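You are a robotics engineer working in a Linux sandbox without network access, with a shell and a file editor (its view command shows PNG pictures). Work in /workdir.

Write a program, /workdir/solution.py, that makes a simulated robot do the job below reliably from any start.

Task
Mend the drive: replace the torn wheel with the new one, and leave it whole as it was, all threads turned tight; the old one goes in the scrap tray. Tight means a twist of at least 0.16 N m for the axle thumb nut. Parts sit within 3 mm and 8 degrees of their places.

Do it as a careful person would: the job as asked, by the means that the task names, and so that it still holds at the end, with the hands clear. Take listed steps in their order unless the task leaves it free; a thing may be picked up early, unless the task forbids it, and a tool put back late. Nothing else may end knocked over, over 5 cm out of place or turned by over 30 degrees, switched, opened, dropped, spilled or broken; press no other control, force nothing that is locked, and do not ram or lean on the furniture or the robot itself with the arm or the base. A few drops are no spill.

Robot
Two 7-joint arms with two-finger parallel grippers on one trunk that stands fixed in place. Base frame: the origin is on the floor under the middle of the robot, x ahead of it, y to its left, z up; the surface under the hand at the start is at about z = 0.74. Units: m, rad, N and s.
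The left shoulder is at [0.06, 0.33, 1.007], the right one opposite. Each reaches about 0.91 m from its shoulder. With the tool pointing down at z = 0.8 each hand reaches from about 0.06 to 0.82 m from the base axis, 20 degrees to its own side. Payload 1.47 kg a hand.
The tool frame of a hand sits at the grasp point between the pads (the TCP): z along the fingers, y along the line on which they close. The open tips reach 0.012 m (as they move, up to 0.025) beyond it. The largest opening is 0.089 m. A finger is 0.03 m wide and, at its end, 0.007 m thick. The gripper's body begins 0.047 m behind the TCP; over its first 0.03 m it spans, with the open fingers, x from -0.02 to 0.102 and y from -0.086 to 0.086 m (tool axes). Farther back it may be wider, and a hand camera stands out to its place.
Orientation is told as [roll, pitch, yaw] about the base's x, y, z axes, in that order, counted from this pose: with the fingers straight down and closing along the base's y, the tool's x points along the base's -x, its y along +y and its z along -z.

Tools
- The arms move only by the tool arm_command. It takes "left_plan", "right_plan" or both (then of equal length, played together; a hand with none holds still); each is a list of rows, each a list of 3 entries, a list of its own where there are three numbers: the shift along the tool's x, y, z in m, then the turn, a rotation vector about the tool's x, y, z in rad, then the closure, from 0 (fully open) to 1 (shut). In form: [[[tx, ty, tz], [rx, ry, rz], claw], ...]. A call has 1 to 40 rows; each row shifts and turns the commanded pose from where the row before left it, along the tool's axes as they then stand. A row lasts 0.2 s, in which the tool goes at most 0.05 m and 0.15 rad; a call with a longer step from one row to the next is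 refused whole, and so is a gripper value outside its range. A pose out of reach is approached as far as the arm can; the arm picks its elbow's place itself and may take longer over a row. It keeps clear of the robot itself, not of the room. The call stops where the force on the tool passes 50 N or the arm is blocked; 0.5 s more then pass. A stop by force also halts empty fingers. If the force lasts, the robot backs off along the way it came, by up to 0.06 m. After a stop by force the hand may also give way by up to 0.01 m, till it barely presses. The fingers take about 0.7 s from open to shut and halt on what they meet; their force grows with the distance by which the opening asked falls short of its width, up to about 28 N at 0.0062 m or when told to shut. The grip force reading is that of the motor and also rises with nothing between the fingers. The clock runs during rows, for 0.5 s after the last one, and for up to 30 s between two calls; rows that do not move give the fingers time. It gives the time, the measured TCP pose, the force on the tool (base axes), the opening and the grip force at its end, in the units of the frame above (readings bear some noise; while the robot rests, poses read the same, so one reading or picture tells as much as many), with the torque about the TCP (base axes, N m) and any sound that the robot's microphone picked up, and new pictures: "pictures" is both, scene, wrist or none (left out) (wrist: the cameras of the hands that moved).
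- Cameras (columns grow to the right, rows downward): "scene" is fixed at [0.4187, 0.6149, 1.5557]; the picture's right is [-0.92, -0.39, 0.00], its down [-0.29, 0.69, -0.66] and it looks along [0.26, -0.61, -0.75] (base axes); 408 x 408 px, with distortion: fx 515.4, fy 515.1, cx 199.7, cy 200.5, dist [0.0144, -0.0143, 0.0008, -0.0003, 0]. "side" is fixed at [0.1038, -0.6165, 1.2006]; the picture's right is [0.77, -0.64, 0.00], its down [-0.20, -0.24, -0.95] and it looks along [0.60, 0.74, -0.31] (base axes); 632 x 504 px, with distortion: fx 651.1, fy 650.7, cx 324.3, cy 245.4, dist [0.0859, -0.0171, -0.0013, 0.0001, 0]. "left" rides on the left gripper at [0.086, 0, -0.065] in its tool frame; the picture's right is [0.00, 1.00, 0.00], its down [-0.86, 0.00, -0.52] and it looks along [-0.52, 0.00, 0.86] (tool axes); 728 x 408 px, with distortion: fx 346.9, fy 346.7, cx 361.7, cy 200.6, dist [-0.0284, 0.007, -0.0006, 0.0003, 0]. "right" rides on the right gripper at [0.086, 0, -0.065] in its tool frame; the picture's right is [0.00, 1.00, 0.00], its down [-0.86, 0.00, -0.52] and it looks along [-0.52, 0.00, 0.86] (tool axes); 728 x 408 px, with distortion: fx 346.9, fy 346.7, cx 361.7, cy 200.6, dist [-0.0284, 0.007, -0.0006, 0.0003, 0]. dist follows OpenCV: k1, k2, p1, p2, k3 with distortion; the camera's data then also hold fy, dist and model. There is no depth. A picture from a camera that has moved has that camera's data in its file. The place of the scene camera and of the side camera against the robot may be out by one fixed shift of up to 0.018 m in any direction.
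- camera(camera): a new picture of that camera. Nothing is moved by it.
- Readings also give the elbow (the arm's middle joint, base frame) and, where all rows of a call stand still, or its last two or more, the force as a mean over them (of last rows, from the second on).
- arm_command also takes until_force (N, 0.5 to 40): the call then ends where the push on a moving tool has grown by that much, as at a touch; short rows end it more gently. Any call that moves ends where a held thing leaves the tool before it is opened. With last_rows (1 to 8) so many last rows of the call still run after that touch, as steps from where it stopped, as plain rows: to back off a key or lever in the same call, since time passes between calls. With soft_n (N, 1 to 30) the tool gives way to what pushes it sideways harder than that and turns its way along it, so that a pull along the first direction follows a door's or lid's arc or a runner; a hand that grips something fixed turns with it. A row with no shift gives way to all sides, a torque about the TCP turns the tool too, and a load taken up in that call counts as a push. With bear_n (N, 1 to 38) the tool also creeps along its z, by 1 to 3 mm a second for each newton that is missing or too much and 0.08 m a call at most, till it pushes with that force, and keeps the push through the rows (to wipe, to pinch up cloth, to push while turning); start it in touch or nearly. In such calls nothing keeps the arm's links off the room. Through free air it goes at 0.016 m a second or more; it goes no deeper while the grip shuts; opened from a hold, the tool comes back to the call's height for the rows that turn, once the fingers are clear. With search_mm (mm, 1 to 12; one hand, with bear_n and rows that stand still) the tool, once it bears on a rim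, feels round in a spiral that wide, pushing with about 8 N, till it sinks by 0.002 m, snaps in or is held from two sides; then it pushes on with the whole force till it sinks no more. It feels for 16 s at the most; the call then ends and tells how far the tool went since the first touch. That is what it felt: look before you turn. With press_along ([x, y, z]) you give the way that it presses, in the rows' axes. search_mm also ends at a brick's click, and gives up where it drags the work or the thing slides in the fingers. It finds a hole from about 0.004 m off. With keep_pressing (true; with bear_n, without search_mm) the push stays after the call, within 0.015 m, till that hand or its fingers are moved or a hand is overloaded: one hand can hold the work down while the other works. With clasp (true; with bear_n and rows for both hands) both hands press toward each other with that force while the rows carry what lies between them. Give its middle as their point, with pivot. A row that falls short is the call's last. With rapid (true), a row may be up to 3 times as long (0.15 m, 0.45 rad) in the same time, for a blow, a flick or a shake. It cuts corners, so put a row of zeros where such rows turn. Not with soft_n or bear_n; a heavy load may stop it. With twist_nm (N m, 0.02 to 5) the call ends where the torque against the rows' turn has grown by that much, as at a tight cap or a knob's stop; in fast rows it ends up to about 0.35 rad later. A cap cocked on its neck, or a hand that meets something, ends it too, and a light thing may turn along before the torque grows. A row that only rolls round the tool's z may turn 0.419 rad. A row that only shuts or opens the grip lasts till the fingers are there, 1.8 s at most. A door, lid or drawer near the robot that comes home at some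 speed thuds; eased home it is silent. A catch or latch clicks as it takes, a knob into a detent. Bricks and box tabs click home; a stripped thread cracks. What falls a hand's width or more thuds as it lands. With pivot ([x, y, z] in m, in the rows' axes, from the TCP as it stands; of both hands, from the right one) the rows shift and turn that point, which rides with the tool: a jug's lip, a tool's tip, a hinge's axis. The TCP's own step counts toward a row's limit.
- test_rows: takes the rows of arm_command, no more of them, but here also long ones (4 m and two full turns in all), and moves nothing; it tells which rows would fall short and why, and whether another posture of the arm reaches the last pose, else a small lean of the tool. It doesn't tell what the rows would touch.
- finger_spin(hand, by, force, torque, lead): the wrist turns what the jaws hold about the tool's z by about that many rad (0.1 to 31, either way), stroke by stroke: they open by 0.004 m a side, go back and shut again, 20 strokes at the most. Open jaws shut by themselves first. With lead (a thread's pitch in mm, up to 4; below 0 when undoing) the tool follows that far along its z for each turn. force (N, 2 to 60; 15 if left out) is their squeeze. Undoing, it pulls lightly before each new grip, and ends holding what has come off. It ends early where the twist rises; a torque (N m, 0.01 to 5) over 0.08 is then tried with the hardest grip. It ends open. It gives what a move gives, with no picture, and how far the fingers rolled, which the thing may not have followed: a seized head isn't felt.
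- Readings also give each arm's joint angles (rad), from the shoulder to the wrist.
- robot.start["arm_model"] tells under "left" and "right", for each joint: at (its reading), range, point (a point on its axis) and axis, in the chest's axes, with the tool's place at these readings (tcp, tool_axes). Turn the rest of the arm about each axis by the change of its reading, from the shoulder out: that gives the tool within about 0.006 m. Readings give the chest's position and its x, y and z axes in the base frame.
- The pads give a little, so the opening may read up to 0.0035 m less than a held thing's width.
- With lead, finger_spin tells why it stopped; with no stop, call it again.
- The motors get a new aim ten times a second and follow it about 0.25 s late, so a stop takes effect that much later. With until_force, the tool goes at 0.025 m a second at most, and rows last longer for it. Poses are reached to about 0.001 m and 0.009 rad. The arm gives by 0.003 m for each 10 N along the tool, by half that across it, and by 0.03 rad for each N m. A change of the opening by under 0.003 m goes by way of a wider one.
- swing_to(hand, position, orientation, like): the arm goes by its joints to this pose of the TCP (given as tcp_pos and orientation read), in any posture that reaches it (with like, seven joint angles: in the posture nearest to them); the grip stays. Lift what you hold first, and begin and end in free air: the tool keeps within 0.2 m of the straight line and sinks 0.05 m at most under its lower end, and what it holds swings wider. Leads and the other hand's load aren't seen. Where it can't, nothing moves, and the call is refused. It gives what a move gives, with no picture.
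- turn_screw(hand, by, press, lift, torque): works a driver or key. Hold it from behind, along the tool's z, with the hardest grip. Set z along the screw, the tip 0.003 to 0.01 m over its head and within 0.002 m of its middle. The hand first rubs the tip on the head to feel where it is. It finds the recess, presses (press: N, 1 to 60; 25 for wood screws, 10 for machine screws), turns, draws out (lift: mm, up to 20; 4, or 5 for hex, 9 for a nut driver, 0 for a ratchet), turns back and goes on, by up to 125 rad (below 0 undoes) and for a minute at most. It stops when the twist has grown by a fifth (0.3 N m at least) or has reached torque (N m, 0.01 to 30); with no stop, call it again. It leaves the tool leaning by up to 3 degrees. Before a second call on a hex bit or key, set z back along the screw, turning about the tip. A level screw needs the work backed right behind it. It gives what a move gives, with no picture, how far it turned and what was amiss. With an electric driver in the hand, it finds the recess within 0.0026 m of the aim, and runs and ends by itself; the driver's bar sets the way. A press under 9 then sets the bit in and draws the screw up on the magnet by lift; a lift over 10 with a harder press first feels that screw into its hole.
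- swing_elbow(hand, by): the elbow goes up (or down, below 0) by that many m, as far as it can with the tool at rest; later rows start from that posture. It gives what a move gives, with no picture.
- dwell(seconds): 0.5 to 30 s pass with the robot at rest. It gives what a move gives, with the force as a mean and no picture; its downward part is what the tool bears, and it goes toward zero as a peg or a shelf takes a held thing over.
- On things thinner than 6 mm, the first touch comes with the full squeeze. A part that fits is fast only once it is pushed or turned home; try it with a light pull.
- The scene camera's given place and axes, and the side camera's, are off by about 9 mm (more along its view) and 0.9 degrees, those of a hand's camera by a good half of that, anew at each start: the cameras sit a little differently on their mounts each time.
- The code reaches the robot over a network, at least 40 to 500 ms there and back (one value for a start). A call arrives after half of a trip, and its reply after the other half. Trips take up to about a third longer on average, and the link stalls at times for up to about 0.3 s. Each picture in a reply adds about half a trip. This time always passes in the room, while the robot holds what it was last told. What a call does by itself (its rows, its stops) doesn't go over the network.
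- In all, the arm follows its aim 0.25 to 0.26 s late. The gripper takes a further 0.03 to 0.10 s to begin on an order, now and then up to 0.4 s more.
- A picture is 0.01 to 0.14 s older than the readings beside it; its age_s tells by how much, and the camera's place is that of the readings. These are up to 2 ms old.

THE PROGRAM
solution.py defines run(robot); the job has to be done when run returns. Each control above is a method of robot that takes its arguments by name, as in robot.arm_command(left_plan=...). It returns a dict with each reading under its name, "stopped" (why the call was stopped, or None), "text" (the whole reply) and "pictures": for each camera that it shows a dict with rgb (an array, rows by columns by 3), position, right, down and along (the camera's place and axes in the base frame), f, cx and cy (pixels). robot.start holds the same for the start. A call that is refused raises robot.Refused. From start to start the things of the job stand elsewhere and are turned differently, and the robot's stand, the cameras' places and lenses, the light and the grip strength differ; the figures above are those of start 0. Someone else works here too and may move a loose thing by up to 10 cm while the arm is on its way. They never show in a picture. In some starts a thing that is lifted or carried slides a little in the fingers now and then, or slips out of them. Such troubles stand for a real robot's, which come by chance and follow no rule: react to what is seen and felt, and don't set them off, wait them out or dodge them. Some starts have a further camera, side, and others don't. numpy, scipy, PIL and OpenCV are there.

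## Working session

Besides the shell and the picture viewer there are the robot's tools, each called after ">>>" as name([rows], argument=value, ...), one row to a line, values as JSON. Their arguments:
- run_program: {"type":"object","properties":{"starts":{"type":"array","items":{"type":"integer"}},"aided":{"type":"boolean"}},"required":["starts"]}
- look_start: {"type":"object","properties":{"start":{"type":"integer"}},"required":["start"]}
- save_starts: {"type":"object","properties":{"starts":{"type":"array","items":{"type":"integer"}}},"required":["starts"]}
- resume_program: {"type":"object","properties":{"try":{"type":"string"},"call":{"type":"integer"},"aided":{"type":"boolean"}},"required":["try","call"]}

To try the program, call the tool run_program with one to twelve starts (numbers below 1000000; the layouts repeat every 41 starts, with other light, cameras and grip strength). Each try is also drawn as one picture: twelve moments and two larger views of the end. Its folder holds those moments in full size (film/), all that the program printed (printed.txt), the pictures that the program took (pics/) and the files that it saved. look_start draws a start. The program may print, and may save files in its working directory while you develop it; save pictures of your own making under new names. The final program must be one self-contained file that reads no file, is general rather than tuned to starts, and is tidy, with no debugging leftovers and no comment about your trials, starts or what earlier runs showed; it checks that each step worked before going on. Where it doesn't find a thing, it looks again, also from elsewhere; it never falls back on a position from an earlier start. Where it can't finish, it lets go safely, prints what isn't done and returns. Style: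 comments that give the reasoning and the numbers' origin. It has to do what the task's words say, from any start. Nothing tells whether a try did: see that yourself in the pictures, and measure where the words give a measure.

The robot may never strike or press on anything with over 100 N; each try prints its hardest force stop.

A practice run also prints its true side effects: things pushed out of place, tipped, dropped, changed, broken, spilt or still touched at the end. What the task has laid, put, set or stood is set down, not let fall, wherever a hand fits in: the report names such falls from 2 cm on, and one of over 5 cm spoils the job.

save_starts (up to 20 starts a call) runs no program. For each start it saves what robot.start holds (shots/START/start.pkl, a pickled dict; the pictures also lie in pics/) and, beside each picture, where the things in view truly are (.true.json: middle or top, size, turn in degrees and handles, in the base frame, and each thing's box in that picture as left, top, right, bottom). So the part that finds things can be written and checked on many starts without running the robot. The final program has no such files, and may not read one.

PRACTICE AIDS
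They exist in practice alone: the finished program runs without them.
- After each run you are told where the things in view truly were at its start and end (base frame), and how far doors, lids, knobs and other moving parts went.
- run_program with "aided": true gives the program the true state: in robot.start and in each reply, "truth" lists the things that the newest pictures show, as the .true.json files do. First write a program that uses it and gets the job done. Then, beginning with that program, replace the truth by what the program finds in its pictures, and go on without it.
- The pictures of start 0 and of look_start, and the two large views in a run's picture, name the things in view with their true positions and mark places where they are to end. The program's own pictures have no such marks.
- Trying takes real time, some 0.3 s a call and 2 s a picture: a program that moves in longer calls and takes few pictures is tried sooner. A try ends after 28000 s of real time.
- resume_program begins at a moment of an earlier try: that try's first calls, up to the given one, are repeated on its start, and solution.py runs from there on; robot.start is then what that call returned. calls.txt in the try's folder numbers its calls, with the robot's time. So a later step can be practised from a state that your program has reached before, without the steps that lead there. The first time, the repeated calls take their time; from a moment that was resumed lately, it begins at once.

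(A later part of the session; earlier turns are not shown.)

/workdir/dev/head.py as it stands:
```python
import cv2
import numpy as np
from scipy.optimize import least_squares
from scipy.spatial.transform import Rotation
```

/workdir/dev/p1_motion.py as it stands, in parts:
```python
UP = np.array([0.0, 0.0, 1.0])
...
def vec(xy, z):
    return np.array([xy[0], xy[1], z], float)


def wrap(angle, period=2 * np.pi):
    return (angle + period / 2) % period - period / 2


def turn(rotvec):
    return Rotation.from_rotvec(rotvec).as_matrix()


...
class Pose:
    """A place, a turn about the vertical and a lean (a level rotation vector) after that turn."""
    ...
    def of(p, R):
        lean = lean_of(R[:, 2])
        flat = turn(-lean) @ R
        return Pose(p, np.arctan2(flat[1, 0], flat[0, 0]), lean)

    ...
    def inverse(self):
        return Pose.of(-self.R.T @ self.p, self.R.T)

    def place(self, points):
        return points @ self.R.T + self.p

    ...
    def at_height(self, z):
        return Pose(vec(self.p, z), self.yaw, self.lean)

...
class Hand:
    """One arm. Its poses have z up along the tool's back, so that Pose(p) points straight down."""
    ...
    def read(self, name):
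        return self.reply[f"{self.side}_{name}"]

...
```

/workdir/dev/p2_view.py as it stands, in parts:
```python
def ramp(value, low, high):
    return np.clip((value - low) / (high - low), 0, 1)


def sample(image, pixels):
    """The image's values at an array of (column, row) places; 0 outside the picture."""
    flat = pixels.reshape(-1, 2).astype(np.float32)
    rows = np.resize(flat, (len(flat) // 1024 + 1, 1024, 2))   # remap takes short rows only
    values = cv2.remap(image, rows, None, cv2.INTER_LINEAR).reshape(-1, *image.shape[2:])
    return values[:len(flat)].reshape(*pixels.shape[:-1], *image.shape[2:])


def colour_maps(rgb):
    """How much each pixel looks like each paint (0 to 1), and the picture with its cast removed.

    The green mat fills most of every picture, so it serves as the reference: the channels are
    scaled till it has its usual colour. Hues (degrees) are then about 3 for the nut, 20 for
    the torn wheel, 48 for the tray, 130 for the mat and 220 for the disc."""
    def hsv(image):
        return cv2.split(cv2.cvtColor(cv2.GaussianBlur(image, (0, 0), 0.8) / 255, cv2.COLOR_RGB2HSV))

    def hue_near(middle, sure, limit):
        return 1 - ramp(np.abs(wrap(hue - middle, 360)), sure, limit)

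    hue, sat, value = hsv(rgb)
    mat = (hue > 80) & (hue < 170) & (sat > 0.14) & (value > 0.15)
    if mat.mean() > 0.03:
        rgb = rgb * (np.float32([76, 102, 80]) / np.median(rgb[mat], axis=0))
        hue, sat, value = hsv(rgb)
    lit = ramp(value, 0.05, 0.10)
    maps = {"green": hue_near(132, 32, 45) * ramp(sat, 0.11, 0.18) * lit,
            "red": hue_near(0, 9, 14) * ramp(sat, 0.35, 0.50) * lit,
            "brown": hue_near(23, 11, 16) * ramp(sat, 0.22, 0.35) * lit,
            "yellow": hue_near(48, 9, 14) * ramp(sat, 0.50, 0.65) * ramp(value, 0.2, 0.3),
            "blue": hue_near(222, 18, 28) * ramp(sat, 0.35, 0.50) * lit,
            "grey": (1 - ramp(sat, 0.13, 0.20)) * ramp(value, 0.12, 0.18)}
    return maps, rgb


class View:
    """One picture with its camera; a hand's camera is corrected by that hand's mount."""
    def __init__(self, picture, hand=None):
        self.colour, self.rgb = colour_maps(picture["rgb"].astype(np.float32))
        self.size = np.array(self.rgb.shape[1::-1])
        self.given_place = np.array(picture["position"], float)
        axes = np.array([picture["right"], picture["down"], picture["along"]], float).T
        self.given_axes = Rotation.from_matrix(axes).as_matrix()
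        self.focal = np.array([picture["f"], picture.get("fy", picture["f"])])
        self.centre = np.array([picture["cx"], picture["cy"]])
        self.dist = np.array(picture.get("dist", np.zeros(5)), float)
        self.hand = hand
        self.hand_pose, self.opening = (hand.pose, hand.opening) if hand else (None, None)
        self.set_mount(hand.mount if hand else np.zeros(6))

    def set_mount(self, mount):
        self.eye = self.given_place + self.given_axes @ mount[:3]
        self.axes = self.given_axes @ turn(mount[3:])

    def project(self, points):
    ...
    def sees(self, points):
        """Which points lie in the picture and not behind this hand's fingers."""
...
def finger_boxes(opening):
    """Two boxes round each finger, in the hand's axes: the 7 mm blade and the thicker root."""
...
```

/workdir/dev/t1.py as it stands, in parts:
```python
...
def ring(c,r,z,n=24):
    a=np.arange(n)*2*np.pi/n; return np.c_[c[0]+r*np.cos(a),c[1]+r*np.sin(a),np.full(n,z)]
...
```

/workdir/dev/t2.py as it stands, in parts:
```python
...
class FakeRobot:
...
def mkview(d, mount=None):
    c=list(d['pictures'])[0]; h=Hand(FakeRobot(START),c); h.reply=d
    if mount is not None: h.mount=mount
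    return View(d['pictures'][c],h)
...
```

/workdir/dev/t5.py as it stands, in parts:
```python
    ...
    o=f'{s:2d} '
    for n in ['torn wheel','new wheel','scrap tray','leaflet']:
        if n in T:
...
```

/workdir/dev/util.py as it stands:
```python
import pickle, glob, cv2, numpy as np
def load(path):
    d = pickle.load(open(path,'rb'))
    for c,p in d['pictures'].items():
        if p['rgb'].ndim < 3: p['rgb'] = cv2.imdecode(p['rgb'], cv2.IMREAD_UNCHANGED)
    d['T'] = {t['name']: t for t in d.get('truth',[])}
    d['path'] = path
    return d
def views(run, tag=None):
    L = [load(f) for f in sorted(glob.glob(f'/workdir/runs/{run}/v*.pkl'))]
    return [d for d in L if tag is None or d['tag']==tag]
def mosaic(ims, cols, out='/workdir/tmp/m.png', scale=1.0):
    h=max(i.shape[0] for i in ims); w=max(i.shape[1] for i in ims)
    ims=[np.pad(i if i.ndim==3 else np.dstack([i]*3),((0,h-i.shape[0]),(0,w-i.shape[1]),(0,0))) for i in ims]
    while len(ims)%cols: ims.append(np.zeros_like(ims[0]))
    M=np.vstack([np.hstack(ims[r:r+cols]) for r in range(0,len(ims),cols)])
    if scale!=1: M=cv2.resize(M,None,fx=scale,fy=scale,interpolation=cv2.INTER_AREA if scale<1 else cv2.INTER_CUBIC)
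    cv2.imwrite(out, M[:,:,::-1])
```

View /workdir/tmp/m.png

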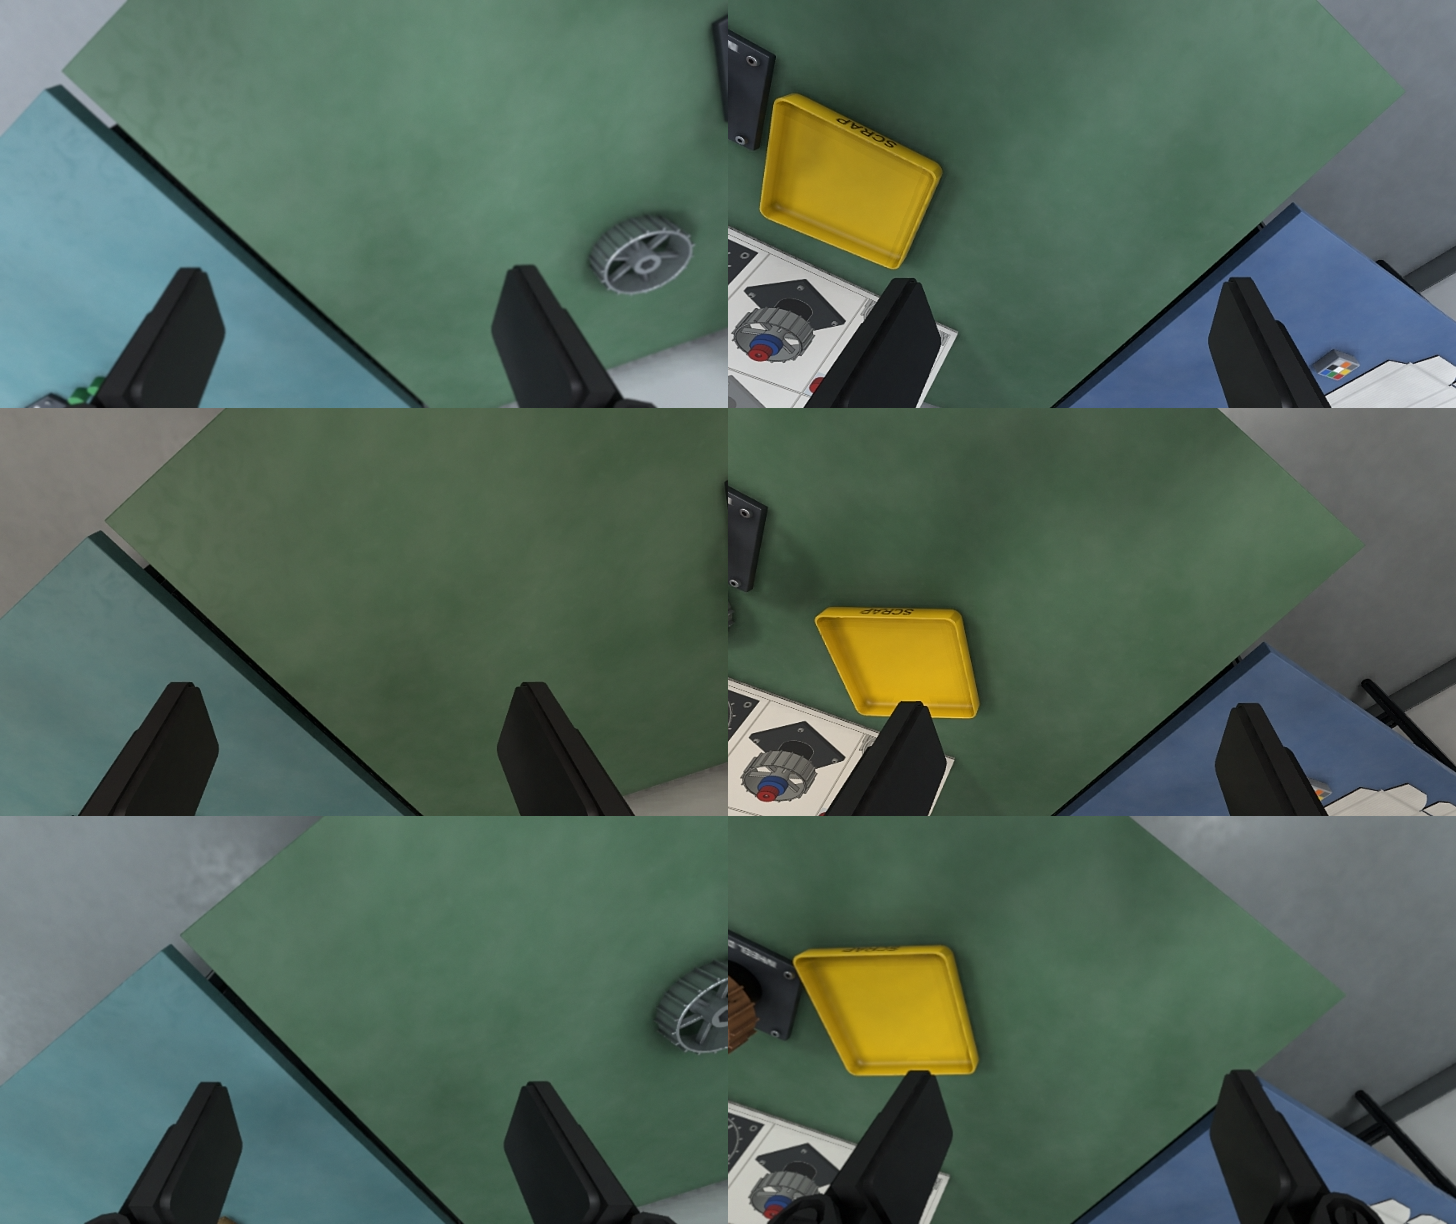

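```bash
cd /workdir/dev && cp p3_model.py p3_model_old.py && cat > p3_model.py <<'E'


def circle(radius, z, count, phase=0.0):
    """Points on a level circle, with the unit vectors along it and outward from it."""
    angle = phase + np.arange(count) * 2 * np.pi / count
    out = np.c_[np.cos(angle), np.sin(angle), np.zeros(count)]
    return radius * out + z * UP, np.cross(UP, out), out


def polygon(sides, apothem, z, offsets):
    """Like circle(), for points at these offsets from the middle of each side of a polygon."""
    middles, along, out = circle(apothem, z, sides)
    return (np.concatenate([middles + offset * along for offset in offsets]),
            np.tile(along, (len(offsets), 1)), np.tile(out, (len(offsets), 1)))


class Marks:
    """Spots on a part, in its own axes, at which a picture shows an edge.

    Each has the direction of its edge and a direction across it that points off the part. A
    mark with a half width is the middle of a narrow face, and both edges of that face count."""

    def __init__(self, points, along, across, half=0.0):
        self.points, self.along, self.across = points, along, across
        self.half = np.broadcast_to(half, len(points))

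    def __getitem__(self, which):
        return Marks(self.points[which], self.along[which], self.across[which], self.half[which])

    def __add__(self, other):
        return Marks(*(np.concatenate([getattr(self, name), getattr(other, name)])
                       for name in ("points", "along", "across", "half")))


def radii_along(points, eye, low, high):
    """How near to and far from the z axis the sight lines pass between two heights.

    Lines that do not pass between these heights get no range (near > far)."""
    ray = eye - points
    rise = np.where(np.abs(ray[:, 2]) < 1e-9, 1e-9, ray[:, 2])
    a, b = np.sort(np.clip((np.array([[low], [high]]) - points[:, 2]) / rise, 0, 1), axis=0)
    closest = -np.sum(points[:, :2] * ray[:, :2], 1) / np.maximum(np.sum(ray[:, :2] ** 2, 1), 1e-12)
    near, first, last = (np.linalg.norm(points[:, :2] + s[:, None] * ray[:, :2], axis=1)
                         for s in (np.clip(closest, a, b), a, b))
    passes = b - a > 1e-3
    return np.where(passes, near, np.inf), np.where(passes, np.maximum(first, last), 0.0)


class Block:
    """A thing of one colour with upright sides. Like every part, its origin is its foot's middle.

    `rings` describe it for a coarse search: (colour, height, inner radius, outer radius)."""
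    period = None   # the turn after which it looks the same, if its turn matters

    def __init__(self, name, colour, radius, height, outline, waist=0.0):
        self.name, self.colour, self.radius, self.height = name, colour, radius, height
        self.outline, self.waist = outline, waist   # the full width begins at the waist

    def marks(self, eye):
        """The outline as seen from the eye: the upper face's far edge, the foot's near edge."""
        top, along, out = self.outline
        facing = np.sum(out * (eye - top), 1) > 0
        return Marks(top - np.outer(facing, (self.height - self.waist) * UP), along, out)

    def hides(self, points, eye):
        return radii_along(points, eye, self.waist, self.height)[0] < self.radius + 0.001


class Puck(Block):
    """The nut or the disc."""

    def __init__(self, name, colour, radius, height, waist):
        super().__init__(name, colour, radius, height, circle(radius - 0.0002, height, 48), waist)
        self.grip_width = 2 * radius
        self.rings = [(colour, height, 0.007, radius), (colour, waist, 0.0, radius),
                      ("not " + colour, height / 2, radius + 0.008, radius + 0.016)]


class Tray(Block):
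    period = np.pi / 2
    rings = [("yellow", 0.025, 0.0, 0.084), ("yellow", 0.0, 0.0, 0.084),
             ("not yellow", 0.012, 0.125, 0.14)]

    def __init__(self):
        super().__init__("scrap tray", "yellow", 0.12, 0.025,
                         polygon(4, 0.085, 0.025, np.linspace(-0.065, 0.065, 12)))

    def hides(self, points, eye):
        return np.zeros(len(points), bool)


class Wheel:
    """A rim with 18 lugs, 6 sunken spokes, and a hub whose hexagonal bore has a flat at each."""
    radius, height, period, grip_width = 0.058, 0.034, np.pi / 3, 0.031
    hub_radius, rim_radius, spoke_top = 0.0158, 0.0523, 0.021

    def __init__(self, name, colour):
        self.name, self.colour = name, colour
        self.rings = [(colour, self.height, 0.0503, 0.0543), (colour, self.height, 0.010, 0.015),
                      ("not " + colour, self.height / 2, 0.070, 0.080),
                      ("not " + colour, self.height / 2, 0.020, 0.045)]
        lugs, along, out = circle(0.056, self.height, 18, np.radians(10))
        self.upper = (Marks(*circle(self.rim_radius, self.height, 36, np.radians(5)), 0.0014)
                      + Marks(lugs, out, along, 0.001))
        self.hub = Marks(*circle(self.hub_radius, self.height, 24))
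        flats, along, out = polygon(6, 0.00865, self.height, (-0.002, 0.002))
        self.hub += Marks(flats, along, -out)
        self.spokes = Marks(*(np.concatenate(column) for column in zip(*(
            (points, out, along) for points, along, out in
            (circle(r, self.spoke_top, 6) for r in np.linspace(0.021, 0.047, 6))))), 0.0015)

    def marks(self, eye):
        return self.upper + self.hub + self.spokes[~self.hides(self.spokes.points, eye)]

    def hides(self, points, eye):
        near, far = radii_along(points, eye, 0.0, self.height)
        return (near < self.hub_radius + 0.002) | ((near < self.radius) & (far > 0.049))


NUT = Puck("nut", "red", 0.016, 0.016, 0.0045)
DISC = Puck("disc", "blue", 0.023, 0.012, 0.0)
OLD_WHEEL, NEW_WHEEL, TRAY = Wheel("torn wheel", "brown"), Wheel("new wheel", "grey"), Tray()


def visible_marks(view, part, pose, others=()):
    """The part's marks that neither the fingers nor the other (part, pose) pairs hide."""
    marks = part.marks(pose.inverse().place(view.eye))
    points = pose.place(marks.points)
    seen = view.sees(points)
    for other, where in others:
        back = where.inverse()
        seen &= ~other.hides(back.place(points), back.place(view.eye))
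    return marks[seen]


def edge_geometry(view, pose, marks):
    """The marks' pixels, their unit normals off the part, and their half widths in pixels."""
    step = 1e-4
    pixels = view.project(pose.place(marks.points))
    along = view.project(pose.place(marks.points + step * marks.along)) - pixels
    across = (view.project(pose.place(marks.points + step * marks.across)) - pixels) / step
    normals = np.c_[along[:, 1], -along[:, 0]] / np.maximum(np.hypot(*along.T), 1e-9)[:, None]
    scale = np.sum(normals * across, 1)
    return pixels, normals * np.where(scale < 0, -1, 1)[:, None], marks.half * np.abs(scale)


def find_edges(view, part, pose, marks, reach):
    """Looks across each mark, `reach` pixels each way, for the edge that belongs to it.

    Returns the edges' pixels, the normals and how clear each edge is (0 to 1)."""
    pixels, normals, half = edge_geometry(view, pose, marks)
    half = np.where(half > 0, np.maximum(half, 1.2), 0.0)   # blur widens the narrowest faces
    shifts = np.arange(-reach, reach + 0.01, 0.5)
    along = np.c_[-normals[:, 1], normals[:, 0]][:, None]

    def profile(image, offset):
        spots = pixels[:, None] + (shifts + np.reshape(offset, (-1, 1)))[..., None] * normals[:, None]
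        return sum(sample(image, spots + k * along) for k in (-1.5, 0, 1.5)) / 3

    outer, inner = (profile(view.rgb, side * half + side) - profile(view.rgb, side * half - side)
                    for side in (1, -1))
    strength = np.sqrt(np.linalg.norm(outer, axis=-1) * np.linalg.norm(inner, axis=-1))
    paint = view.colour[part.colour]
    if isinstance(part, Block):
        belongs = profile(paint, -3.0) * (1 - profile(paint, 3.0))
    else:
        belongs = 0.3 + 0.7 * profile(paint, np.where(half > 0, 0.0, -2.0))
        # A narrow face differs from both its sides in the same way; a wide slope does not.
        belongs *= np.where((half[:, None] > 0) & (np.sum(outer * inner, -1) < 0), 0.25, 1.0)
    peak = np.zeros(strength.shape, bool)
    peak[:, 1:-1] = (strength[:, 1:-1] >= strength[:, :-2]) & (strength[:, 1:-1] > strength[:, 2:])
    # Grain makes slopes of about 4 grey levels, a real edge 15 and more.
    clear = peak * belongs * ramp(strength, 4, 16)
    best = np.argmax(clear * np.sqrt(strength) * np.exp(-0.5 * (shifts / reach) ** 2), axis=1)
    rows, best = np.arange(len(pixels)), np.clip(best, 1, len(shifts) - 2)
    before, at, after = (strength[rows, best + k] for k in (-1, 0, 1))
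    fine = np.clip(0.25 * (after - before) / np.maximum(2 * at - before - after, 1e-6), -0.25, 0.25)
    return pixels + (shifts[best] + fine)[:, None] * normals, normals, clear[rows, best]


def match(views, scene_of, spread, reaches, others=()):
    """Adjusts some numbers till the scene that they describe lies on the pictures' edges.

    scene_of(numbers) gives (part, pose) pairs from the lowest up, and `spread` tells how far
    each number may be expected to go. Returns the numbers and the share of the visible marks
    that ended within 1.2 pixels of a clear edge."""
    spread = np.array(spread, float)
    x = np.zeros(len(spread))
    for reach in reaches:
        scene, found = scene_of(x * spread), []
        for view in views:
            for index, (part, pose) in enumerate(scene):
                marks = visible_marks(view, part, pose, [*scene[index + 1:], *others])
                if len(marks.points):
                    found.append((view, index, marks, *find_edges(view, part, pose, marks, reach)))
        if sum(len(marks.points) for _, _, marks, *_ in found) < 10:
            return x * spread, 0.0
        clear = np.concatenate([entry[-1] for entry in found])

        def gaps(x):
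            scene = scene_of(x * spread)
            return np.concatenate([
                np.sum((view.project(scene[index][1].place(marks.points)) - pixels) * normals, 1)
                for view, index, marks, pixels, normals, _ in found])

        # Reweighted least squares: an edge that is off by many times reach / 5 hardly counts.
        for softness in (reach / 2, reach / 3, reach / 5, reach / 5):
            gap = gaps(x)
            slopes = np.stack([(gaps(x + 0.01 * e) - gap) / 0.01 for e in np.eye(len(x))], 1)
            weighted = slopes.T * clear / (1 + (gap / softness) ** 2)
            x = x - np.linalg.solve(weighted @ slopes + np.eye(len(x)), weighted @ gap + x)
    return x * spread, float(np.mean(clear * (np.abs(gaps(x)) < 1.2)))


def best_turn(views, part, pose, others=()):
    """The pose turned about its own axis to where the pictures show most of the part's edges."""
    def support(candidate):
        total = 0.0
        for view in views:
            marks = visible_marks(view, part, candidate, others)
            if len(marks.points):
                total += find_edges(view, part, candidate, marks, 3)[2].sum()
        return total

    turns = np.arange(-part.period / 2, part.period / 2, np.radians(2))
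    return max((pose @ Pose(np.zeros(3), angle) for angle in turns), key=support)


def fit(views, part, guess, spread, others=()):
    """The part's pose near the guess, and how well it fits (see match).

    `spread` is for the shifts along and turns about the guess's own axes."""
    def scene_of(numbers):
        return [(part, guess @ Pose.of(numbers[:3], turn(numbers[3:])))]

    numbers, share = match(views, scene_of, spread, (10, 5, 3, 2.5), others)
    return scene_of(numbers)[0][1], share


def ring_search(view, rings, foot, centre, half):
    """Where, in a square about the centre, the rings of colour show best, and how well (0 to 1)."""
    step = 0.001 if half < 0.1 else 0.002
    margin = int(max(ring[3] for ring in rings) / step) + 1
    cells = np.arange(-int(half / step) - margin, int(half / step) + margin + 1) * step
    grid = np.stack([*np.meshgrid(cells, cells), np.zeros((len(cells),) * 2)], -1) + vec(centre, foot)
    radii = np.hypot(*np.mgrid[-margin:margin + 1, -margin:margin + 1]) * step
    score = np.ones(grid.shape[:2], np.float32)
    for colour, height, inner, outer in rings:
        kernel = ((radii >= inner) & (radii <= outer)).astype(np.float32)
        kernel /= kernel.sum()
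        pixels = view.project(grid + height * UP)
        seen = sample(view.unhidden, pixels)
        paint = sample(view.colour[colour.removeprefix("not ")], pixels)
        paint = 1 - paint if colour.startswith("not ") else paint
        # What is hidden does not count against a ring as long as most of it is seen.
        share = cv2.filter2D(paint * seen, -1, kernel) / np.maximum(cv2.filter2D(seen, -1, kernel), 0.6)
        score *= np.clip(share, 0, 1)
    score, grid = (a[margin:-margin, margin:-margin] for a in (score, grid))
    best = np.unravel_index(np.argmax(cv2.GaussianBlur(score, (0, 0), 1)), score.shape)
    return grid[best], float(score[best])
E
python3 - <<'E'
s=open('/workdir/dev/p2_view.py').read()
s=s.replace('''        self.set_mount(hand.mount if hand else np.zeros(6))
''','''        self.set_mount(hand.mount if hand else np.zeros(6))
        self.unhidden = np.ones(self.rgb.shape[:2], np.float32)
        for box in finger_boxes(self.opening) if hand else ():
            corners = self.hand_pose.place(np.array(list(itertools.product(*zip(*box)))))
            cv2.fillConvexPoly(self.unhidden, cv2.convexHull(np.int32(self.project(corners))), 0.0)
''')
open('/workdir/dev/p2_view.py','w').write(s)
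s=open('/workdir/dev/head.py').read()
open('/workdir/dev/head.py','w').write('import itertools\n\n'+s)
E
cat > t7.py <<'E'
# coarse search on all start pictures
from t2 import *
import json, time
DRIVE=[("red",.114,.005,.016),("blue",.098,.017,.023),("brown",.086,.050,.055)]
def truth(s):
    T={}
    for f in glob.glob(f'/workdir/shots/{s}/pics/*.true.json'):
        for t in json.load(open(f))['things']: T[t['name']]=t
    return T
if __name__=='__main__':
  for s in range(30):
    d=load(f'/workdir/shots/{s}/start.pkl'); T=truth(s); o=f'{s:2d} '; t0=time.time()
    for c,p in d['pictures'].items():
        h=None
        if c in('left','right'): h=Hand(FakeRobot(d),c)
        v=View(p,h); o+=' |'+c[:2]
        for rings,n in ((DRIVE,'torn wheel'),(NEW_WHEEL.rings,'new wheel')):
            xy,sc=ring_search(v,rings,.74,(.6,0),.5)
            o+=f" {sc:.2f}/{np.linalg.norm(xy[:2]-T[n]['centre'][:2])*1e3:3.0f}"
    print(o, '%.1fs'%(time.time()-t0))
E
python3 t7.py
```

```text
 0  |sc 0.53/ 24 0.27/ 25 |ri 0.56/ 14 0.20/201 |le 0.60/  5 0.18/418 |si 0.56/  9 0.27/224 1.2s
 1  |sc 0.51/ 17 0.23/ 17 |ri 0.60/  8 0.34/  7 |le 0.54/ 20 0.19/330 |si 0.59/ 17 0.24/808 1.1s
 2  |sc 0.42/ 13 0.22/250 |ri 0.33/ 18 0.52/  7 |le 0.00/ 46 0.20/408 |si 0.57/ 17 0.35/ 77 1.1s
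 3  |sc 0.51/ 11 0.25/ 12 |ri 0.56/  9 0.52/  3 |le 0.57/  6 0.21/ 11 |si 0.66/ 25 0.33/243 1.1s
 4  |sc 0.44/ 25 0.21/ 67 |ri 0.57/ 11 0.23/ 35 |le 0.02/ 15 0.19/ 44 |si 0.59/ 27 0.29/984 1.2s
 5  |sc 0.43/ 14 0.20/ 24 |ri 0.56/  5 0.74/  9 |le 0.61/  9 0.30/  9 |si 0.43/  8 0.25/ 30 1.2s
 6  |sc 0.28/ 22 0.49/ 28 |ri 0.61/  8 0.54/  5 |le 0.60/  4 0.18/374 |si 0.71/ 39 0.39/419 1.2s
 7  |sc 0.57/ 13 0.49/  9 |ri 0.58/  4 0.40/  1 |le 0.01/ 10 0.26/ 22 |si 0.60/ 14 0.27/380 1.2s
 8  |sc 0.54/ 22 0.28/ 18 |ri 0.56/ 17 0.55/ 14 |le 0.59/ 11 0.27/ 14 |si 0.57/ 25 0.24/ 13 1.2s
 9  |sc 0.51/ 22 0.29/ 21 |ri 0.58/ 10 0.27/  6 |le 0.54/  1 0.20/262 |si 0.58/  7 0.23/150 1.2s
10  |sc 0.51/ 19 0.21/475 |ri 0.56/ 16 0.59/ 12 |le 0.00/223 0.22/  4 |si 0.59/ 28 0.33/701 1.1s
11  |sc 0.50/  4 0.22/ 16 |ri 0.00/201 0.23/179 |le 0.00/623 0.23/ 45 |si 0.56/ 10 0.32/904 1.2s
12  |sc 0.52/ 11 0.20/141 |ri 0.55/ 11 0.61/  4 |le 0.50/ 13 0.19/435 |si 0.60/ 11 0.28/228 1.2s
13  |sc 0.43/ 20 0.24/ 30 |ri 0.53/ 14 0.74/  9 |le 0.52/ 13 0.31/  6 |si 0.46/ 20 0.23/614 1.2s
14  |sc 0.53/ 29 0.45/ 37 |ri 0.00/ 42 0.31/ 12 |le 0.53/ 19 0.20/223 |si 0.56/ 26 0.27/203 1.2s
15  |sc 0.49/ 34 0.21/238 |ri 0.63/  2 0.31/  4 |le 0.58/  7 0.18/203 |si 0.58/ 36 0.28/273 1.2s
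16  |sc 0.54/ 22 0.30/ 23 |ri 0.60/  8 0.43/  6 |le 0.19/  4 0.23/  4 |si 0.56/ 13 0.26/ 34 1.2s
17  |sc 0.61/ 21 0.59/ 20 |ri 0.61/  5 0.48/  4 |le 0.29/ 19 0.19/409 |si 0.55/ 18 0.23/ 20 1.2s
18  |sc 0.57/ 11 0.40/ 12 |ri 0.60/  7 0.62/  6 |le 0.55/  6 0.47/  7 |si 0.58/  9 0.24/434 1.2s
19  |sc 0.51/ 23 0.31/ 29 |ri 0.49/ 15 0.41/ 11 |le 0.53/  4 0.24/ 10 |si 0.70/ 20 0.33/159 1.3s
20  |sc 0.41/ 56 0.20/102 |ri 0.60/ 11 0.44/  9 |le 0.60/  5 0.20/  2 |si 0.61/ 37 0.39/759 1.2s
21  |sc 0.59/  4 0.60/  7 |ri 0.54/  4 0.34/  6 |le 0.01/ 14 0.25/ 12 |si 0.53/ 44 0.44/709 1.3s
22  |sc 0.52/ 19 0.22/201 |ri 0.59/  8 0.63/  5 |le 0.60/  7 0.31/  7 |si 0.57/ 15 0.25/ 16 1.3s
23  |sc 0.55/  5 0.26/ 11 |ri 0.58/  6 0.19/158 |le 0.23/  7 0.25/  6 |si 0.54/  6 0.21/483 1.3s
24  |sc 0.50/ 13 0.24/ 12 |ri 0.59/  4 0.50/  4 |le 0.58/  9 0.24/  8 |si 0.59/ 20 0.24/259 1.3s
25  |sc 0.42/ 27 0.20/166 |ri 0.62/  9 0.72/  7 |le 0.60/  4 0.22/  2 |si 0.57/ 11 0.24/357 1.3s
26  |sc 0.55/ 28 0.60/ 22 |ri 0.54/ 12 0.63/  3 |le 0.03/ 18 0.29/  9 |si 0.69/ 44 0.36/561 1.3s
27  |sc 0.48/ 30 0.20/ 56 |ri 0.64/  4 0.22/205 |le 0.32/ 11 0.19/422 |si 0.58/ 27 0.31/241 1.3s
28  |sc 0.41/ 30 0.25/450 |ri 0.56/  9 0.68/  3 |le 0.32/ 19 0.59/ 12 |si 0.65/ 29 0.32/330 1.3s
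29  |sc 0.41/ 10 0.23/251 |ri 0.42/ 18 0.74/  8 |le 0.60/  5 0.34/  7 |si 0.58/  9 0.24/448 1.3s
```

```bash
cd /workdir/dev && cat > t8.py <<'E'
from t7 import *
variants={
 'a':[('grey',.034,.0503,.0543),('grey',.034,.010,.015),('green',.017,.072,.082)],
 'b':[('grey',.034,.0503,.0543),('grey',.034,.010,.015),('green',.017,.072,.082),('not green',.0,.048,.054)],
 'c':[('not green',.034,.0503,.0543),('grey',.034,.0,.015),('green',.017,.072,.082),('grey',.017,.050,.056)],
}
for s in range(30):
    d=load(f'/workdir/shots/{s}/start.pkl'); T=truth(s); o=f'{s:2d} '
    for c in ('scene','right','left'):
        p=d['pictures'][c]; h=None
        if c in('left','right'): h=Hand(FakeRobot(d),c)
        v=View(p,h); o+=' |'+c[:2]
        for rings in variants.values():
            xy,sc=ring_search(v,rings,.74,(.6,0),.5)
            o+=f" {sc:.2f}/{np.linalg.norm(xy[:2]-T['new wheel']['centre'][:2])*1e3:3.0f}"
    print(o)
E
python3 t8.py
```

```text
 0  |sc 0.94/ 25 0.48/281 0.61/ 25 |ri 0.88/ 10 0.48/  6 0.71/ 10 |le 0.35/218 0.28/260 0.28/261
 1  |sc 0.52/ 25 0.42/ 29 0.42/436 |ri 0.93/  7 0.41/  4 0.73/  7 |le 0.77/ 24 0.38/ 18 0.64/ 24
 2  |sc 0.84/ 22 0.43/ 26 0.61/ 20 |ri 0.93/  9 0.43/  3 0.69/  7 |le 0.83/  7 0.57/  6 0.75/  7
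 3  |sc 0.92/ 12 0.51/269 0.73/ 12 |ri 0.99/  4 0.47/  4 0.91/  3 |le 0.88/ 13 0.55/ 15 0.76/ 13
 4  |sc 0.75/ 25 0.37/ 17 0.59/ 25 |ri 0.88/ 10 0.41/  9 0.64/ 10 |le 0.77/  5 0.39/  3 0.64/  5
 5  |sc 0.80/ 24 0.40/ 28 0.57/ 24 |ri 0.99/  9 0.45/444 0.75/  8 |le 0.97/  9 0.55/  9 0.84/  9
 6  |sc 1.00/ 28 0.53/ 30 0.83/ 28 |ri 1.00/  7 0.53/  3 0.88/  5 |le 0.34/576 0.21/577 0.25/516
 7  |sc 0.75/  9 0.47/  9 0.50/  9 |ri 0.88/  1 0.33/  4 0.55/  1 |le 0.63/  4 0.43/  5 0.50/  4
 8  |sc 0.95/ 18 0.62/ 17 0.88/ 18 |ri 0.97/ 14 0.46/ 10 0.77/ 14 |le 0.90/ 14 0.56/ 13 0.81/ 14
 9  |sc 0.69/ 21 0.53/296 0.55/294 |ri 0.38/148 0.27/141 0.39/148 |le 0.36/176 0.25/455 0.38/380
10  |sc 0.80/ 28 0.51/ 32 0.67/ 25 |ri 0.98/ 12 0.48/  8 0.86/ 10 |le 0.93/  4 0.60/  6 0.79/  4
11  |sc 0.97/ 14 0.45/ 18 0.78/ 16 |ri 0.88/ 19 0.46/ 15 0.73/ 19 |le 0.66/  7 0.38/  6 0.57/  7
12  |sc 0.63/ 19 0.47/ 22 0.54/ 19 |ri 0.96/  4 0.43/  4 0.77/  3 |le 0.80/ 13 0.47/ 10 0.69/ 13
13  |sc 0.61/197 0.40/224 0.53/212 |ri 0.94/  9 0.53/  7 0.70/  7 |le 0.96/  6 0.53/  4 0.78/  6
14  |sc 0.79/ 36 0.43/248 0.53/ 37 |ri 0.92/ 12 0.37/ 10 0.59/ 12 |le 0.43/248 0.25/254 0.35/248
15  |sc 0.91/ 45 0.46/228 0.75/ 45 |ri 0.94/  2 0.46/209 0.73/  2 |le 0.45/  6 0.25/197 0.35/510
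16  |sc 0.83/ 23 0.55/246 0.67/ 23 |ri 0.97/  8 0.42/  5 0.79/  6 |le 0.88/  6 0.46/  9 0.72/  6
17  |sc 0.99/ 19 0.44/ 23 0.86/ 20 |ri 0.98/  6 0.46/  3 0.88/  4 |le 0.84/ 22 0.38/ 19 0.67/ 22
18  |sc 0.83/ 11 0.52/158 0.63/ 12 |ri 0.85/  6 0.53/  4 0.77/  5 |le 0.86/  7 0.35/  6 0.71/  7
19  |sc 0.63/241 0.59/244 0.61/243 |ri 0.80/ 11 0.33/  5 0.57/  9 |le 0.52/  8 0.40/  8 0.43/  8
20  |sc 0.56/130 0.42/155 0.53/143 |ri 0.96/  9 0.44/  5 0.86/  7 |le 0.76/  4 0.51/  4 0.66/  2
21  |sc 0.99/  5 0.52/390 0.95/  8 |ri 0.96/  6 0.47/  8 0.80/  6 |le 0.57/ 14 0.37/ 13 0.39/ 14
22  |sc 0.48/480 0.39/511 0.43/478 |ri 0.99/  5 0.45/  5 0.88/  4 |le 0.91/  7 0.48/  4 0.76/  6
23  |sc 0.89/ 11 0.57/ 14 0.82/ 10 |ri 0.75/  9 0.47/ 12 0.63/  9 |le 0.35/231 0.28/519 0.40/438
24  |sc 0.74/ 13 0.54/217 0.56/216 |ri 0.97/  4 0.41/  3 0.82/  4 |le 0.61/  8 0.38/  6 0.52/  8
25  |sc 0.55/ 30 0.39/222 0.48/206 |ri 0.97/  7 0.46/  5 0.82/  5 |le 0.95/  3 0.62/  4 0.78/  1
26  |sc 0.99/ 22 0.43/ 20 0.79/ 22 |ri 0.96/  5 0.43/  1 0.79/  3 |le 0.91/  9 0.50/  6 0.68/  9
27  |sc 0.91/ 34 0.43/388 0.54/ 34 |ri 0.82/ 11 0.44/ 14 0.63/ 11 |le 0.36/308 0.25/595 0.42/531
28  |sc 0.92/ 21 0.48/ 17 0.75/ 21 |ri 0.95/  3 0.46/  1 0.72/  1 |le 0.98/ 12 0.55/  8 0.89/ 10
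29  |sc 0.84/  4 0.44/370 0.64/  4 |ri 0.96/  8 0.57/  8 0.68/  8 |le 0.93/  7 0.56/  5 0.71/  7
```

```bash
cd /workdir/dev && cat > t9.py <<'E'
from t7 import *
for s in range(30):
    T=truth(s)
    if 'leaflet' in T: print(s, T['torn wheel']['centre'][:2], {k:v for k,v in T['leaflet'].items() if k not in('box','name')})
ims=[]
for s in (9,27,0,11):
    d=load(f'/workdir/shots/{s}/start.pkl')
    ims+= [cv2.resize(d['pictures']['side']['rgb'],(512,408)), d['pictures']['scene']['rgb']]
mosaic(ims,4)
E
python3 t9.py
```

```text
(no output)
```

View /workdir/tmp/m.png

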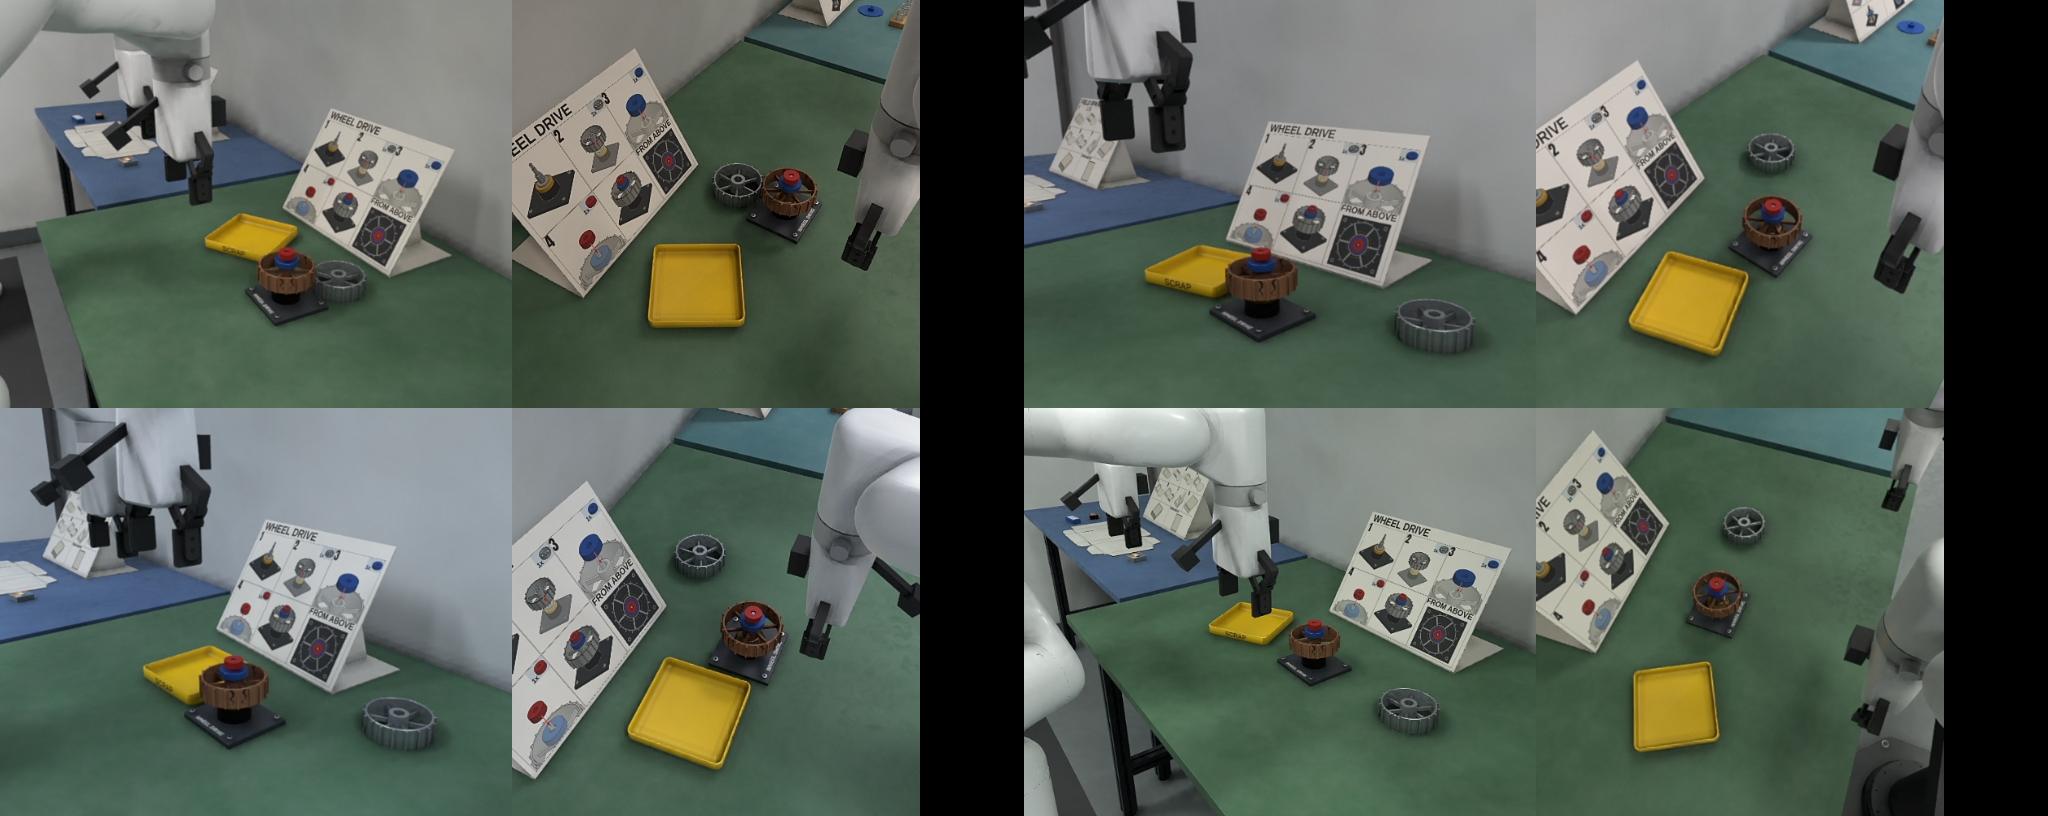

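```bash
cd /workdir/dev && python3 - <<'E'
s=open('/workdir/dev/p3_model.py').read()
s=s.replace('''    def __init__(self, name, colour):
        self.name, self.colour = name, colour
        self.rings = [(colour, self.height, 0.0503, 0.0543), (colour, self.height, 0.010, 0.015),
                      ("not " + colour, self.height / 2, 0.070, 0.080),
                      ("not " + colour, self.height / 2, 0.020, 0.045)]
''','''    def __init__(self, name, colour, ground):
        self.name, self.colour = name, colour
        self.rings = [(colour, self.height, 0.0503, 0.0543), (colour, self.height, 0.010, 0.015),
                      (ground, self.height / 2, 0.072, 0.082)]
''')
s=s.replace('''OLD_WHEEL, NEW_WHEEL, TRAY = Wheel("torn wheel", "brown"), Wheel("new wheel", "grey"), Tray()
''','''OLD_WHEEL = Wheel("torn wheel", "brown", "not brown")
NEW_WHEEL = Wheel("new wheel", "grey", "green")   # the card and the wall are grey as well
TRAY = Tray()

# The height of each part's foot when it is home on the axle, and the drive's look from afar.
TABLE = 0.740
SEAT = {OLD_WHEEL: 0.792, NEW_WHEEL: 0.792, DISC: 0.826, NUT: 0.838}
DRIVE_RINGS = [("red", 0.016, 0.005, 0.016), ("blue", 0.0, 0.017, 0.023), ("brown", -0.012, 0.050, 0.055)]
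''')
s+='''

def calibrate(views, axle, known):
    """Finds how a hand's camera sits on its mount from several views of the untouched drive.

    `axle` is the axle's place and the turn of its hexagon; unless `known`, it is found too.
    Returns the mount, the axle and how well the drive fits."""
    def apply(numbers):
        for view in views:
            view.set_mount(numbers[:6])
        return Pose(axle.p + vec(numbers[6:8], 0.0), axle.yaw + numbers[8])

    # First by the nut's middle alone, as edges are only found from a few pixels off.
    spread = np.array([0.006] * 3 + [0.01] * 3 + ([1e-5] * 3 if known else [0.02, 0.02, 0.05]))
    apply(np.zeros(9))
    middles = [view.project(ring_search(view, DRIVE_RINGS, SEAT[NUT], axle.p, 0.06)[0]
                            + NUT.height * UP) for view in views]

    def misses(numbers):
        top = vec(apply(numbers).p, SEAT[NUT] + NUT.height)
        return np.concatenate([*((view.project(top) - middle) / 2 for view, middle in zip(views, middles)),
                               numbers / spread])

    rough = least_squares(misses, np.zeros(9), loss="soft_l1", x_scale=spread).x
    if not known:
        wheel = apply(rough).at_height(SEAT[OLD_WHEEL])
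        over = [(part, wheel.at_height(SEAT[part])) for part in (DISC, NUT)]
        rough[8] = best_turn(views, OLD_WHEEL, wheel, over).yaw - axle.yaw

    def scene_of(numbers):
        middle = apply(rough + numbers)
        return [(part, middle.at_height(SEAT[part])) for part in (OLD_WHEEL, DISC, NUT)]

    numbers, share = match(views, scene_of, spread, (8, 5, 3, 2.5))
    return (rough + numbers)[:6], apply(rough + numbers), share
'''
open('/workdir/dev/p3_model.py','w').write(s)
E
cat > t10.py <<'E'
from t2 import *
import time
RUNS=['010_start11']+['011_start%d'%i for i in [0,1,6,9,14,17,20]]
M={}
for r in RUNS:
    D=views(r,'cal'); A=np.array(D[0]['T']['axle thumb nut']['centre'])
    first=list(D[0]['pictures'])[0]; axle=None
    for side in (first, 'left' if first=='right' else 'right'):
        V=[mkview(d) for d in D if side in d['pictures']]
        t0=time.time()
        m,a,sh=calibrate(V,Pose(A+[.015,-.01,0],0.3),False)
        o=f'{r} {side:5s} mount {m[:3]*1e3} {np.degrees(m[3:])} axle err {(a.p-A)[:2]*1e3} yaw {np.degrees(wrap(a.yaw+np.pi/2,np.pi/3)):.2f} share {sh:.2f} {time.time()-t0:.1f}s'
        if axle is None: axle=a
        else:
            m,_,sh=calibrate(V,axle,True); o+=f' | known {m[:3]*1e3} {sh:.2f}'
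        M[r,side]=m; print(o)
    for tag,part,name in (('wheel',NEW_WHEEL,'new wheel'),('tray',TRAY,'scrap tray')):
      for d in views(r,tag):
        side=list(d['pictures'])[0]; v=mkview(d,M[r,side])
        if name not in d['T']: continue
        t=d['T'][name]; c=np.array(t['centre']); t0=time.time()
        p,sc=ring_search(v,part.rings,TABLE,c+[.03,.02,0],.13)
        g=Pose(p); g,_=fit([v],part,g,[.005,.005,1e-5,1e-5,1e-5,1e-5]) if part is not TRAY else (g,0)
        g=best_turn([v],part,g)
        P,sh=fit([v],part,g,[.005,.005,1e-5,1e-5,1e-5,.05])
        Q,sh2=fit([v],part,g,[.005,.005,.005,.05,.05,.05])
        print('    ',tag,'coarse',(p-c)[:2]*1e3,'%.2f'%sc,'fit',(P.p-c)[:2]*1e3,'yaw %.2f'%np.degrees(wrap(P.yaw-np.radians(t['yaw']),part.period)),'share %.2f'%sh,'| 6dof',(Q.p-vec(c,TABLE))*1e3,np.degrees(Q.lean[:2]),'%.2f %.1fs'%(sh2,time.time()-t0))
pickle.dump(M,open('/workdir/tmp/mounts.pkl','wb'))
E
python3 t10.py
```

```text
010_start11 right mount [3.26 3.79 2.09] [-0.8   0.21 -0.3 ] axle err [ 0.15 -0.14] yaw 0.14 share 0.93 0.4s
010_start11 left  mount [ 4.1  -0.15  3.34] [-0.77  0.28  0.24] axle err [0.81 1.29] yaw 0.03 share 0.86 0.4s | known [ 2.62 -0.23  2.78] 0.86
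     wheel coarse [-2.  0.] 0.92 fit [-0.23 -0.72] yaw 0.26 share 0.97 | 6dof [-0.13 -0.87 -0.16] [-0.22 -0.06] 0.98 0.1s
     tray coarse [2. 0.] 1.00 fit [-0.75 -0.54] yaw 0.35 share 1.00 | 6dof [-0.52 -0.37 -0.64] [-0.03 -0.09] 1.00 0.1s
011_start0 left  mount [ 5.19 -1.49  2.29] [-0.3   0.03  0.05] axle err [ 0.4  -0.02] yaw 0.25 share 0.90 0.4s
011_start0 right mount [ 1.66  3.18 -0.24] [-0.23  0.05  0.42] axle err [-0.28  0.24] yaw 0.10 share 0.89 0.4s | known [1.99 2.65 0.21] 0.79
     wheel coarse [-2.  0.] 0.92 fit [-0.11 -0.07] yaw 0.10 share 0.89 | 6dof [-0.07 -0.2  -0.26] [-0.24  0.23] 0.88 0.1s
     tray coarse [2. 0.] 1.00 fit [-0.19 -0.46] yaw 0.16 share 1.00 | 6dof [ 0.1  -0.53 -0.8 ] [ 0.04 -0.05] 1.00 0.1s
011_start1 right mount [ 0.61 -0.    1.7 ] [-0.54  0.14 -0.11] axle err [0.08 0.34] yaw -0.03 share 0.91 0.4s
011_start1 left  mount [-10.01   1.42  -9.97] [-0.26  0.5  -0.38] axle err [ 0.4  -0.02] yaw 0.32 share 0.93 0.4s | known [-10.24   2.7   -9.68] 0.90
     wheel coarse [-2.  0.] 0.88 fit [-0.01 -0.75] yaw -0.31 share 0.96 | 6dof [-0.11 -0.69  0.21] [0.01 0.02] 0.95 0.1s
     tray coarse [2. 0.] 1.00 fit [0.01 0.36] yaw -0.24 share 1.00 | 6dof [ 0.07  0.39 -0.55] [0.19 0.46] 1.00 0.1s
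011_start6 right mount [-0.53 -1.25 12.07] [-0.67 -0.13  0.06] axle err [-0.12 -0.06] yaw 0.23 share 0.80 0.4s
011_start6 left  mount [ 6.93 -3.4  -2.61] [ 0.19 -0.27  0.24] axle err [-0.06  0.46] yaw -0.08 share 0.81 0.4s | known [ 8.64 -4.09 -2.69] 0.76
     wheel coarse [-2.  2.] 0.88 fit [-0.49  0.14] yaw 0.20 share 0.90 | 6dof [-0.39 -0.09 -0.23] [-0.37  0.07] 0.88 0.1s
     tray coarse [2. 0.] 1.00 fit [-0.09  0.19] yaw -0.27 share 0.86 | 6dof [ 0.06 -0.04 -1.14] [-0.47 -0.17] 1.00 0.1s
011_start9 left  mount [ 2.97 -5.51  2.93] [-0.12 -0.04 -0.31] axle err [-0.47  0.35] yaw 0.11 share 0.92 0.4s
011_start9 right mount [0.68 1.86 5.08] [-0.29  0.26  0.01] axle err [-0.86  0.56] yaw 0.07 share 0.90 0.4s | known [1.05 1.19 5.33] 0.87
     wheel coarse [150.  36.] 0.47 fit [149.04  35.27] yaw -1.43 share 0.30 | 6dof [149.    33.79   0.35] [-2.11  0.98] 0.30 0.1s
     tray coarse [0. 0.] 1.00 fit [-1.14 -0.32] yaw 0.40 share 0.97 | 6dof [-0.41  0.18 -0.96] [0.1  0.16] 1.00 0.1s
011_start14 left  mount [ 2.43  4.09 -2.33] [-0.66  0.25 -0.11] axle err [-0.23 -0.06] yaw 0.23 share 0.90 0.4s
011_start14 right mount [-2.64  1.92 -1.76] [-0.51  0.28 -0.34] axle err [0.3  2.38] yaw 0.60 share 0.92 0.4s | known [-4.72  2.78 -2.32] 0.82
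     wheel coarse [-2.  0.] 0.95 fit [ 0.07 -0.35] yaw -0.26 share 0.97 | 6dof [-0.13 -0.3   0.29] [0.03 0.15] 0.96 0.1s
     tray coarse [0. 0.] 1.00 fit [-1.15 -1.14] yaw 0.64 share 1.00 | 6dof [-0.78 -0.86 -0.61] [-0.08 -0.03] 1.00 0.1s
011_start17 left  mount [ -3.04   4.2  -11.18] [-0.29 -0.23 -0.7 ] axle err [ 0.61 -0.32] yaw 0.19 share 0.91 0.4s
011_start17 right mount [ 0.72  3.51 11.63] [0.14 0.16 0.09] axle err [-0.28 -0.21] yaw 0.15 share 0.91 0.4s | known [ 0.97  2.7  12.01] 0.75
     wheel coarse [-2.  0.] 0.91 fit [ 0.08 -0.22] yaw -0.46 share 0.94 | 6dof [ 0.28 -0.28 -0.33] [-0.08 -0.11] 0.95 0.1s
     tray coarse [4. 0.] 1.00 fit [ 1.55 -0.13] yaw -0.17 share 1.00 | 6dof [ 1.68 -0.06 -0.65] [-0.05 -0.43] 1.00 0.1s
011_start20 right mount [-2.95  6.28  6.66] [-0.04  0.36 -0.08] axle err [-0.38  0.12] yaw -0.00 share 0.92 0.4s
011_start20 left  mount [-2.33 -1.4   3.  ] [-0.36  0.28  0.06] axle err [0.29 0.27] yaw 0.06 share 0.90 0.4s | known [-2.06 -0.39  3.08] 0.81
     wheel coarse [-2.  0.] 0.91 fit [-0.14 -0.1 ] yaw -0.51 share 0.98 | 6dof [-0.1  -0.13 -0.21] [-0.04  0.11] 0.97 0.1s
     tray coarse [2. 0.] 1.00 fit [-0.48  0.05] yaw 0.20 share 1.00 | 6dof [-0.4   0.11 -0.76] [-0.17  0.26] 1.00 0.1s
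```

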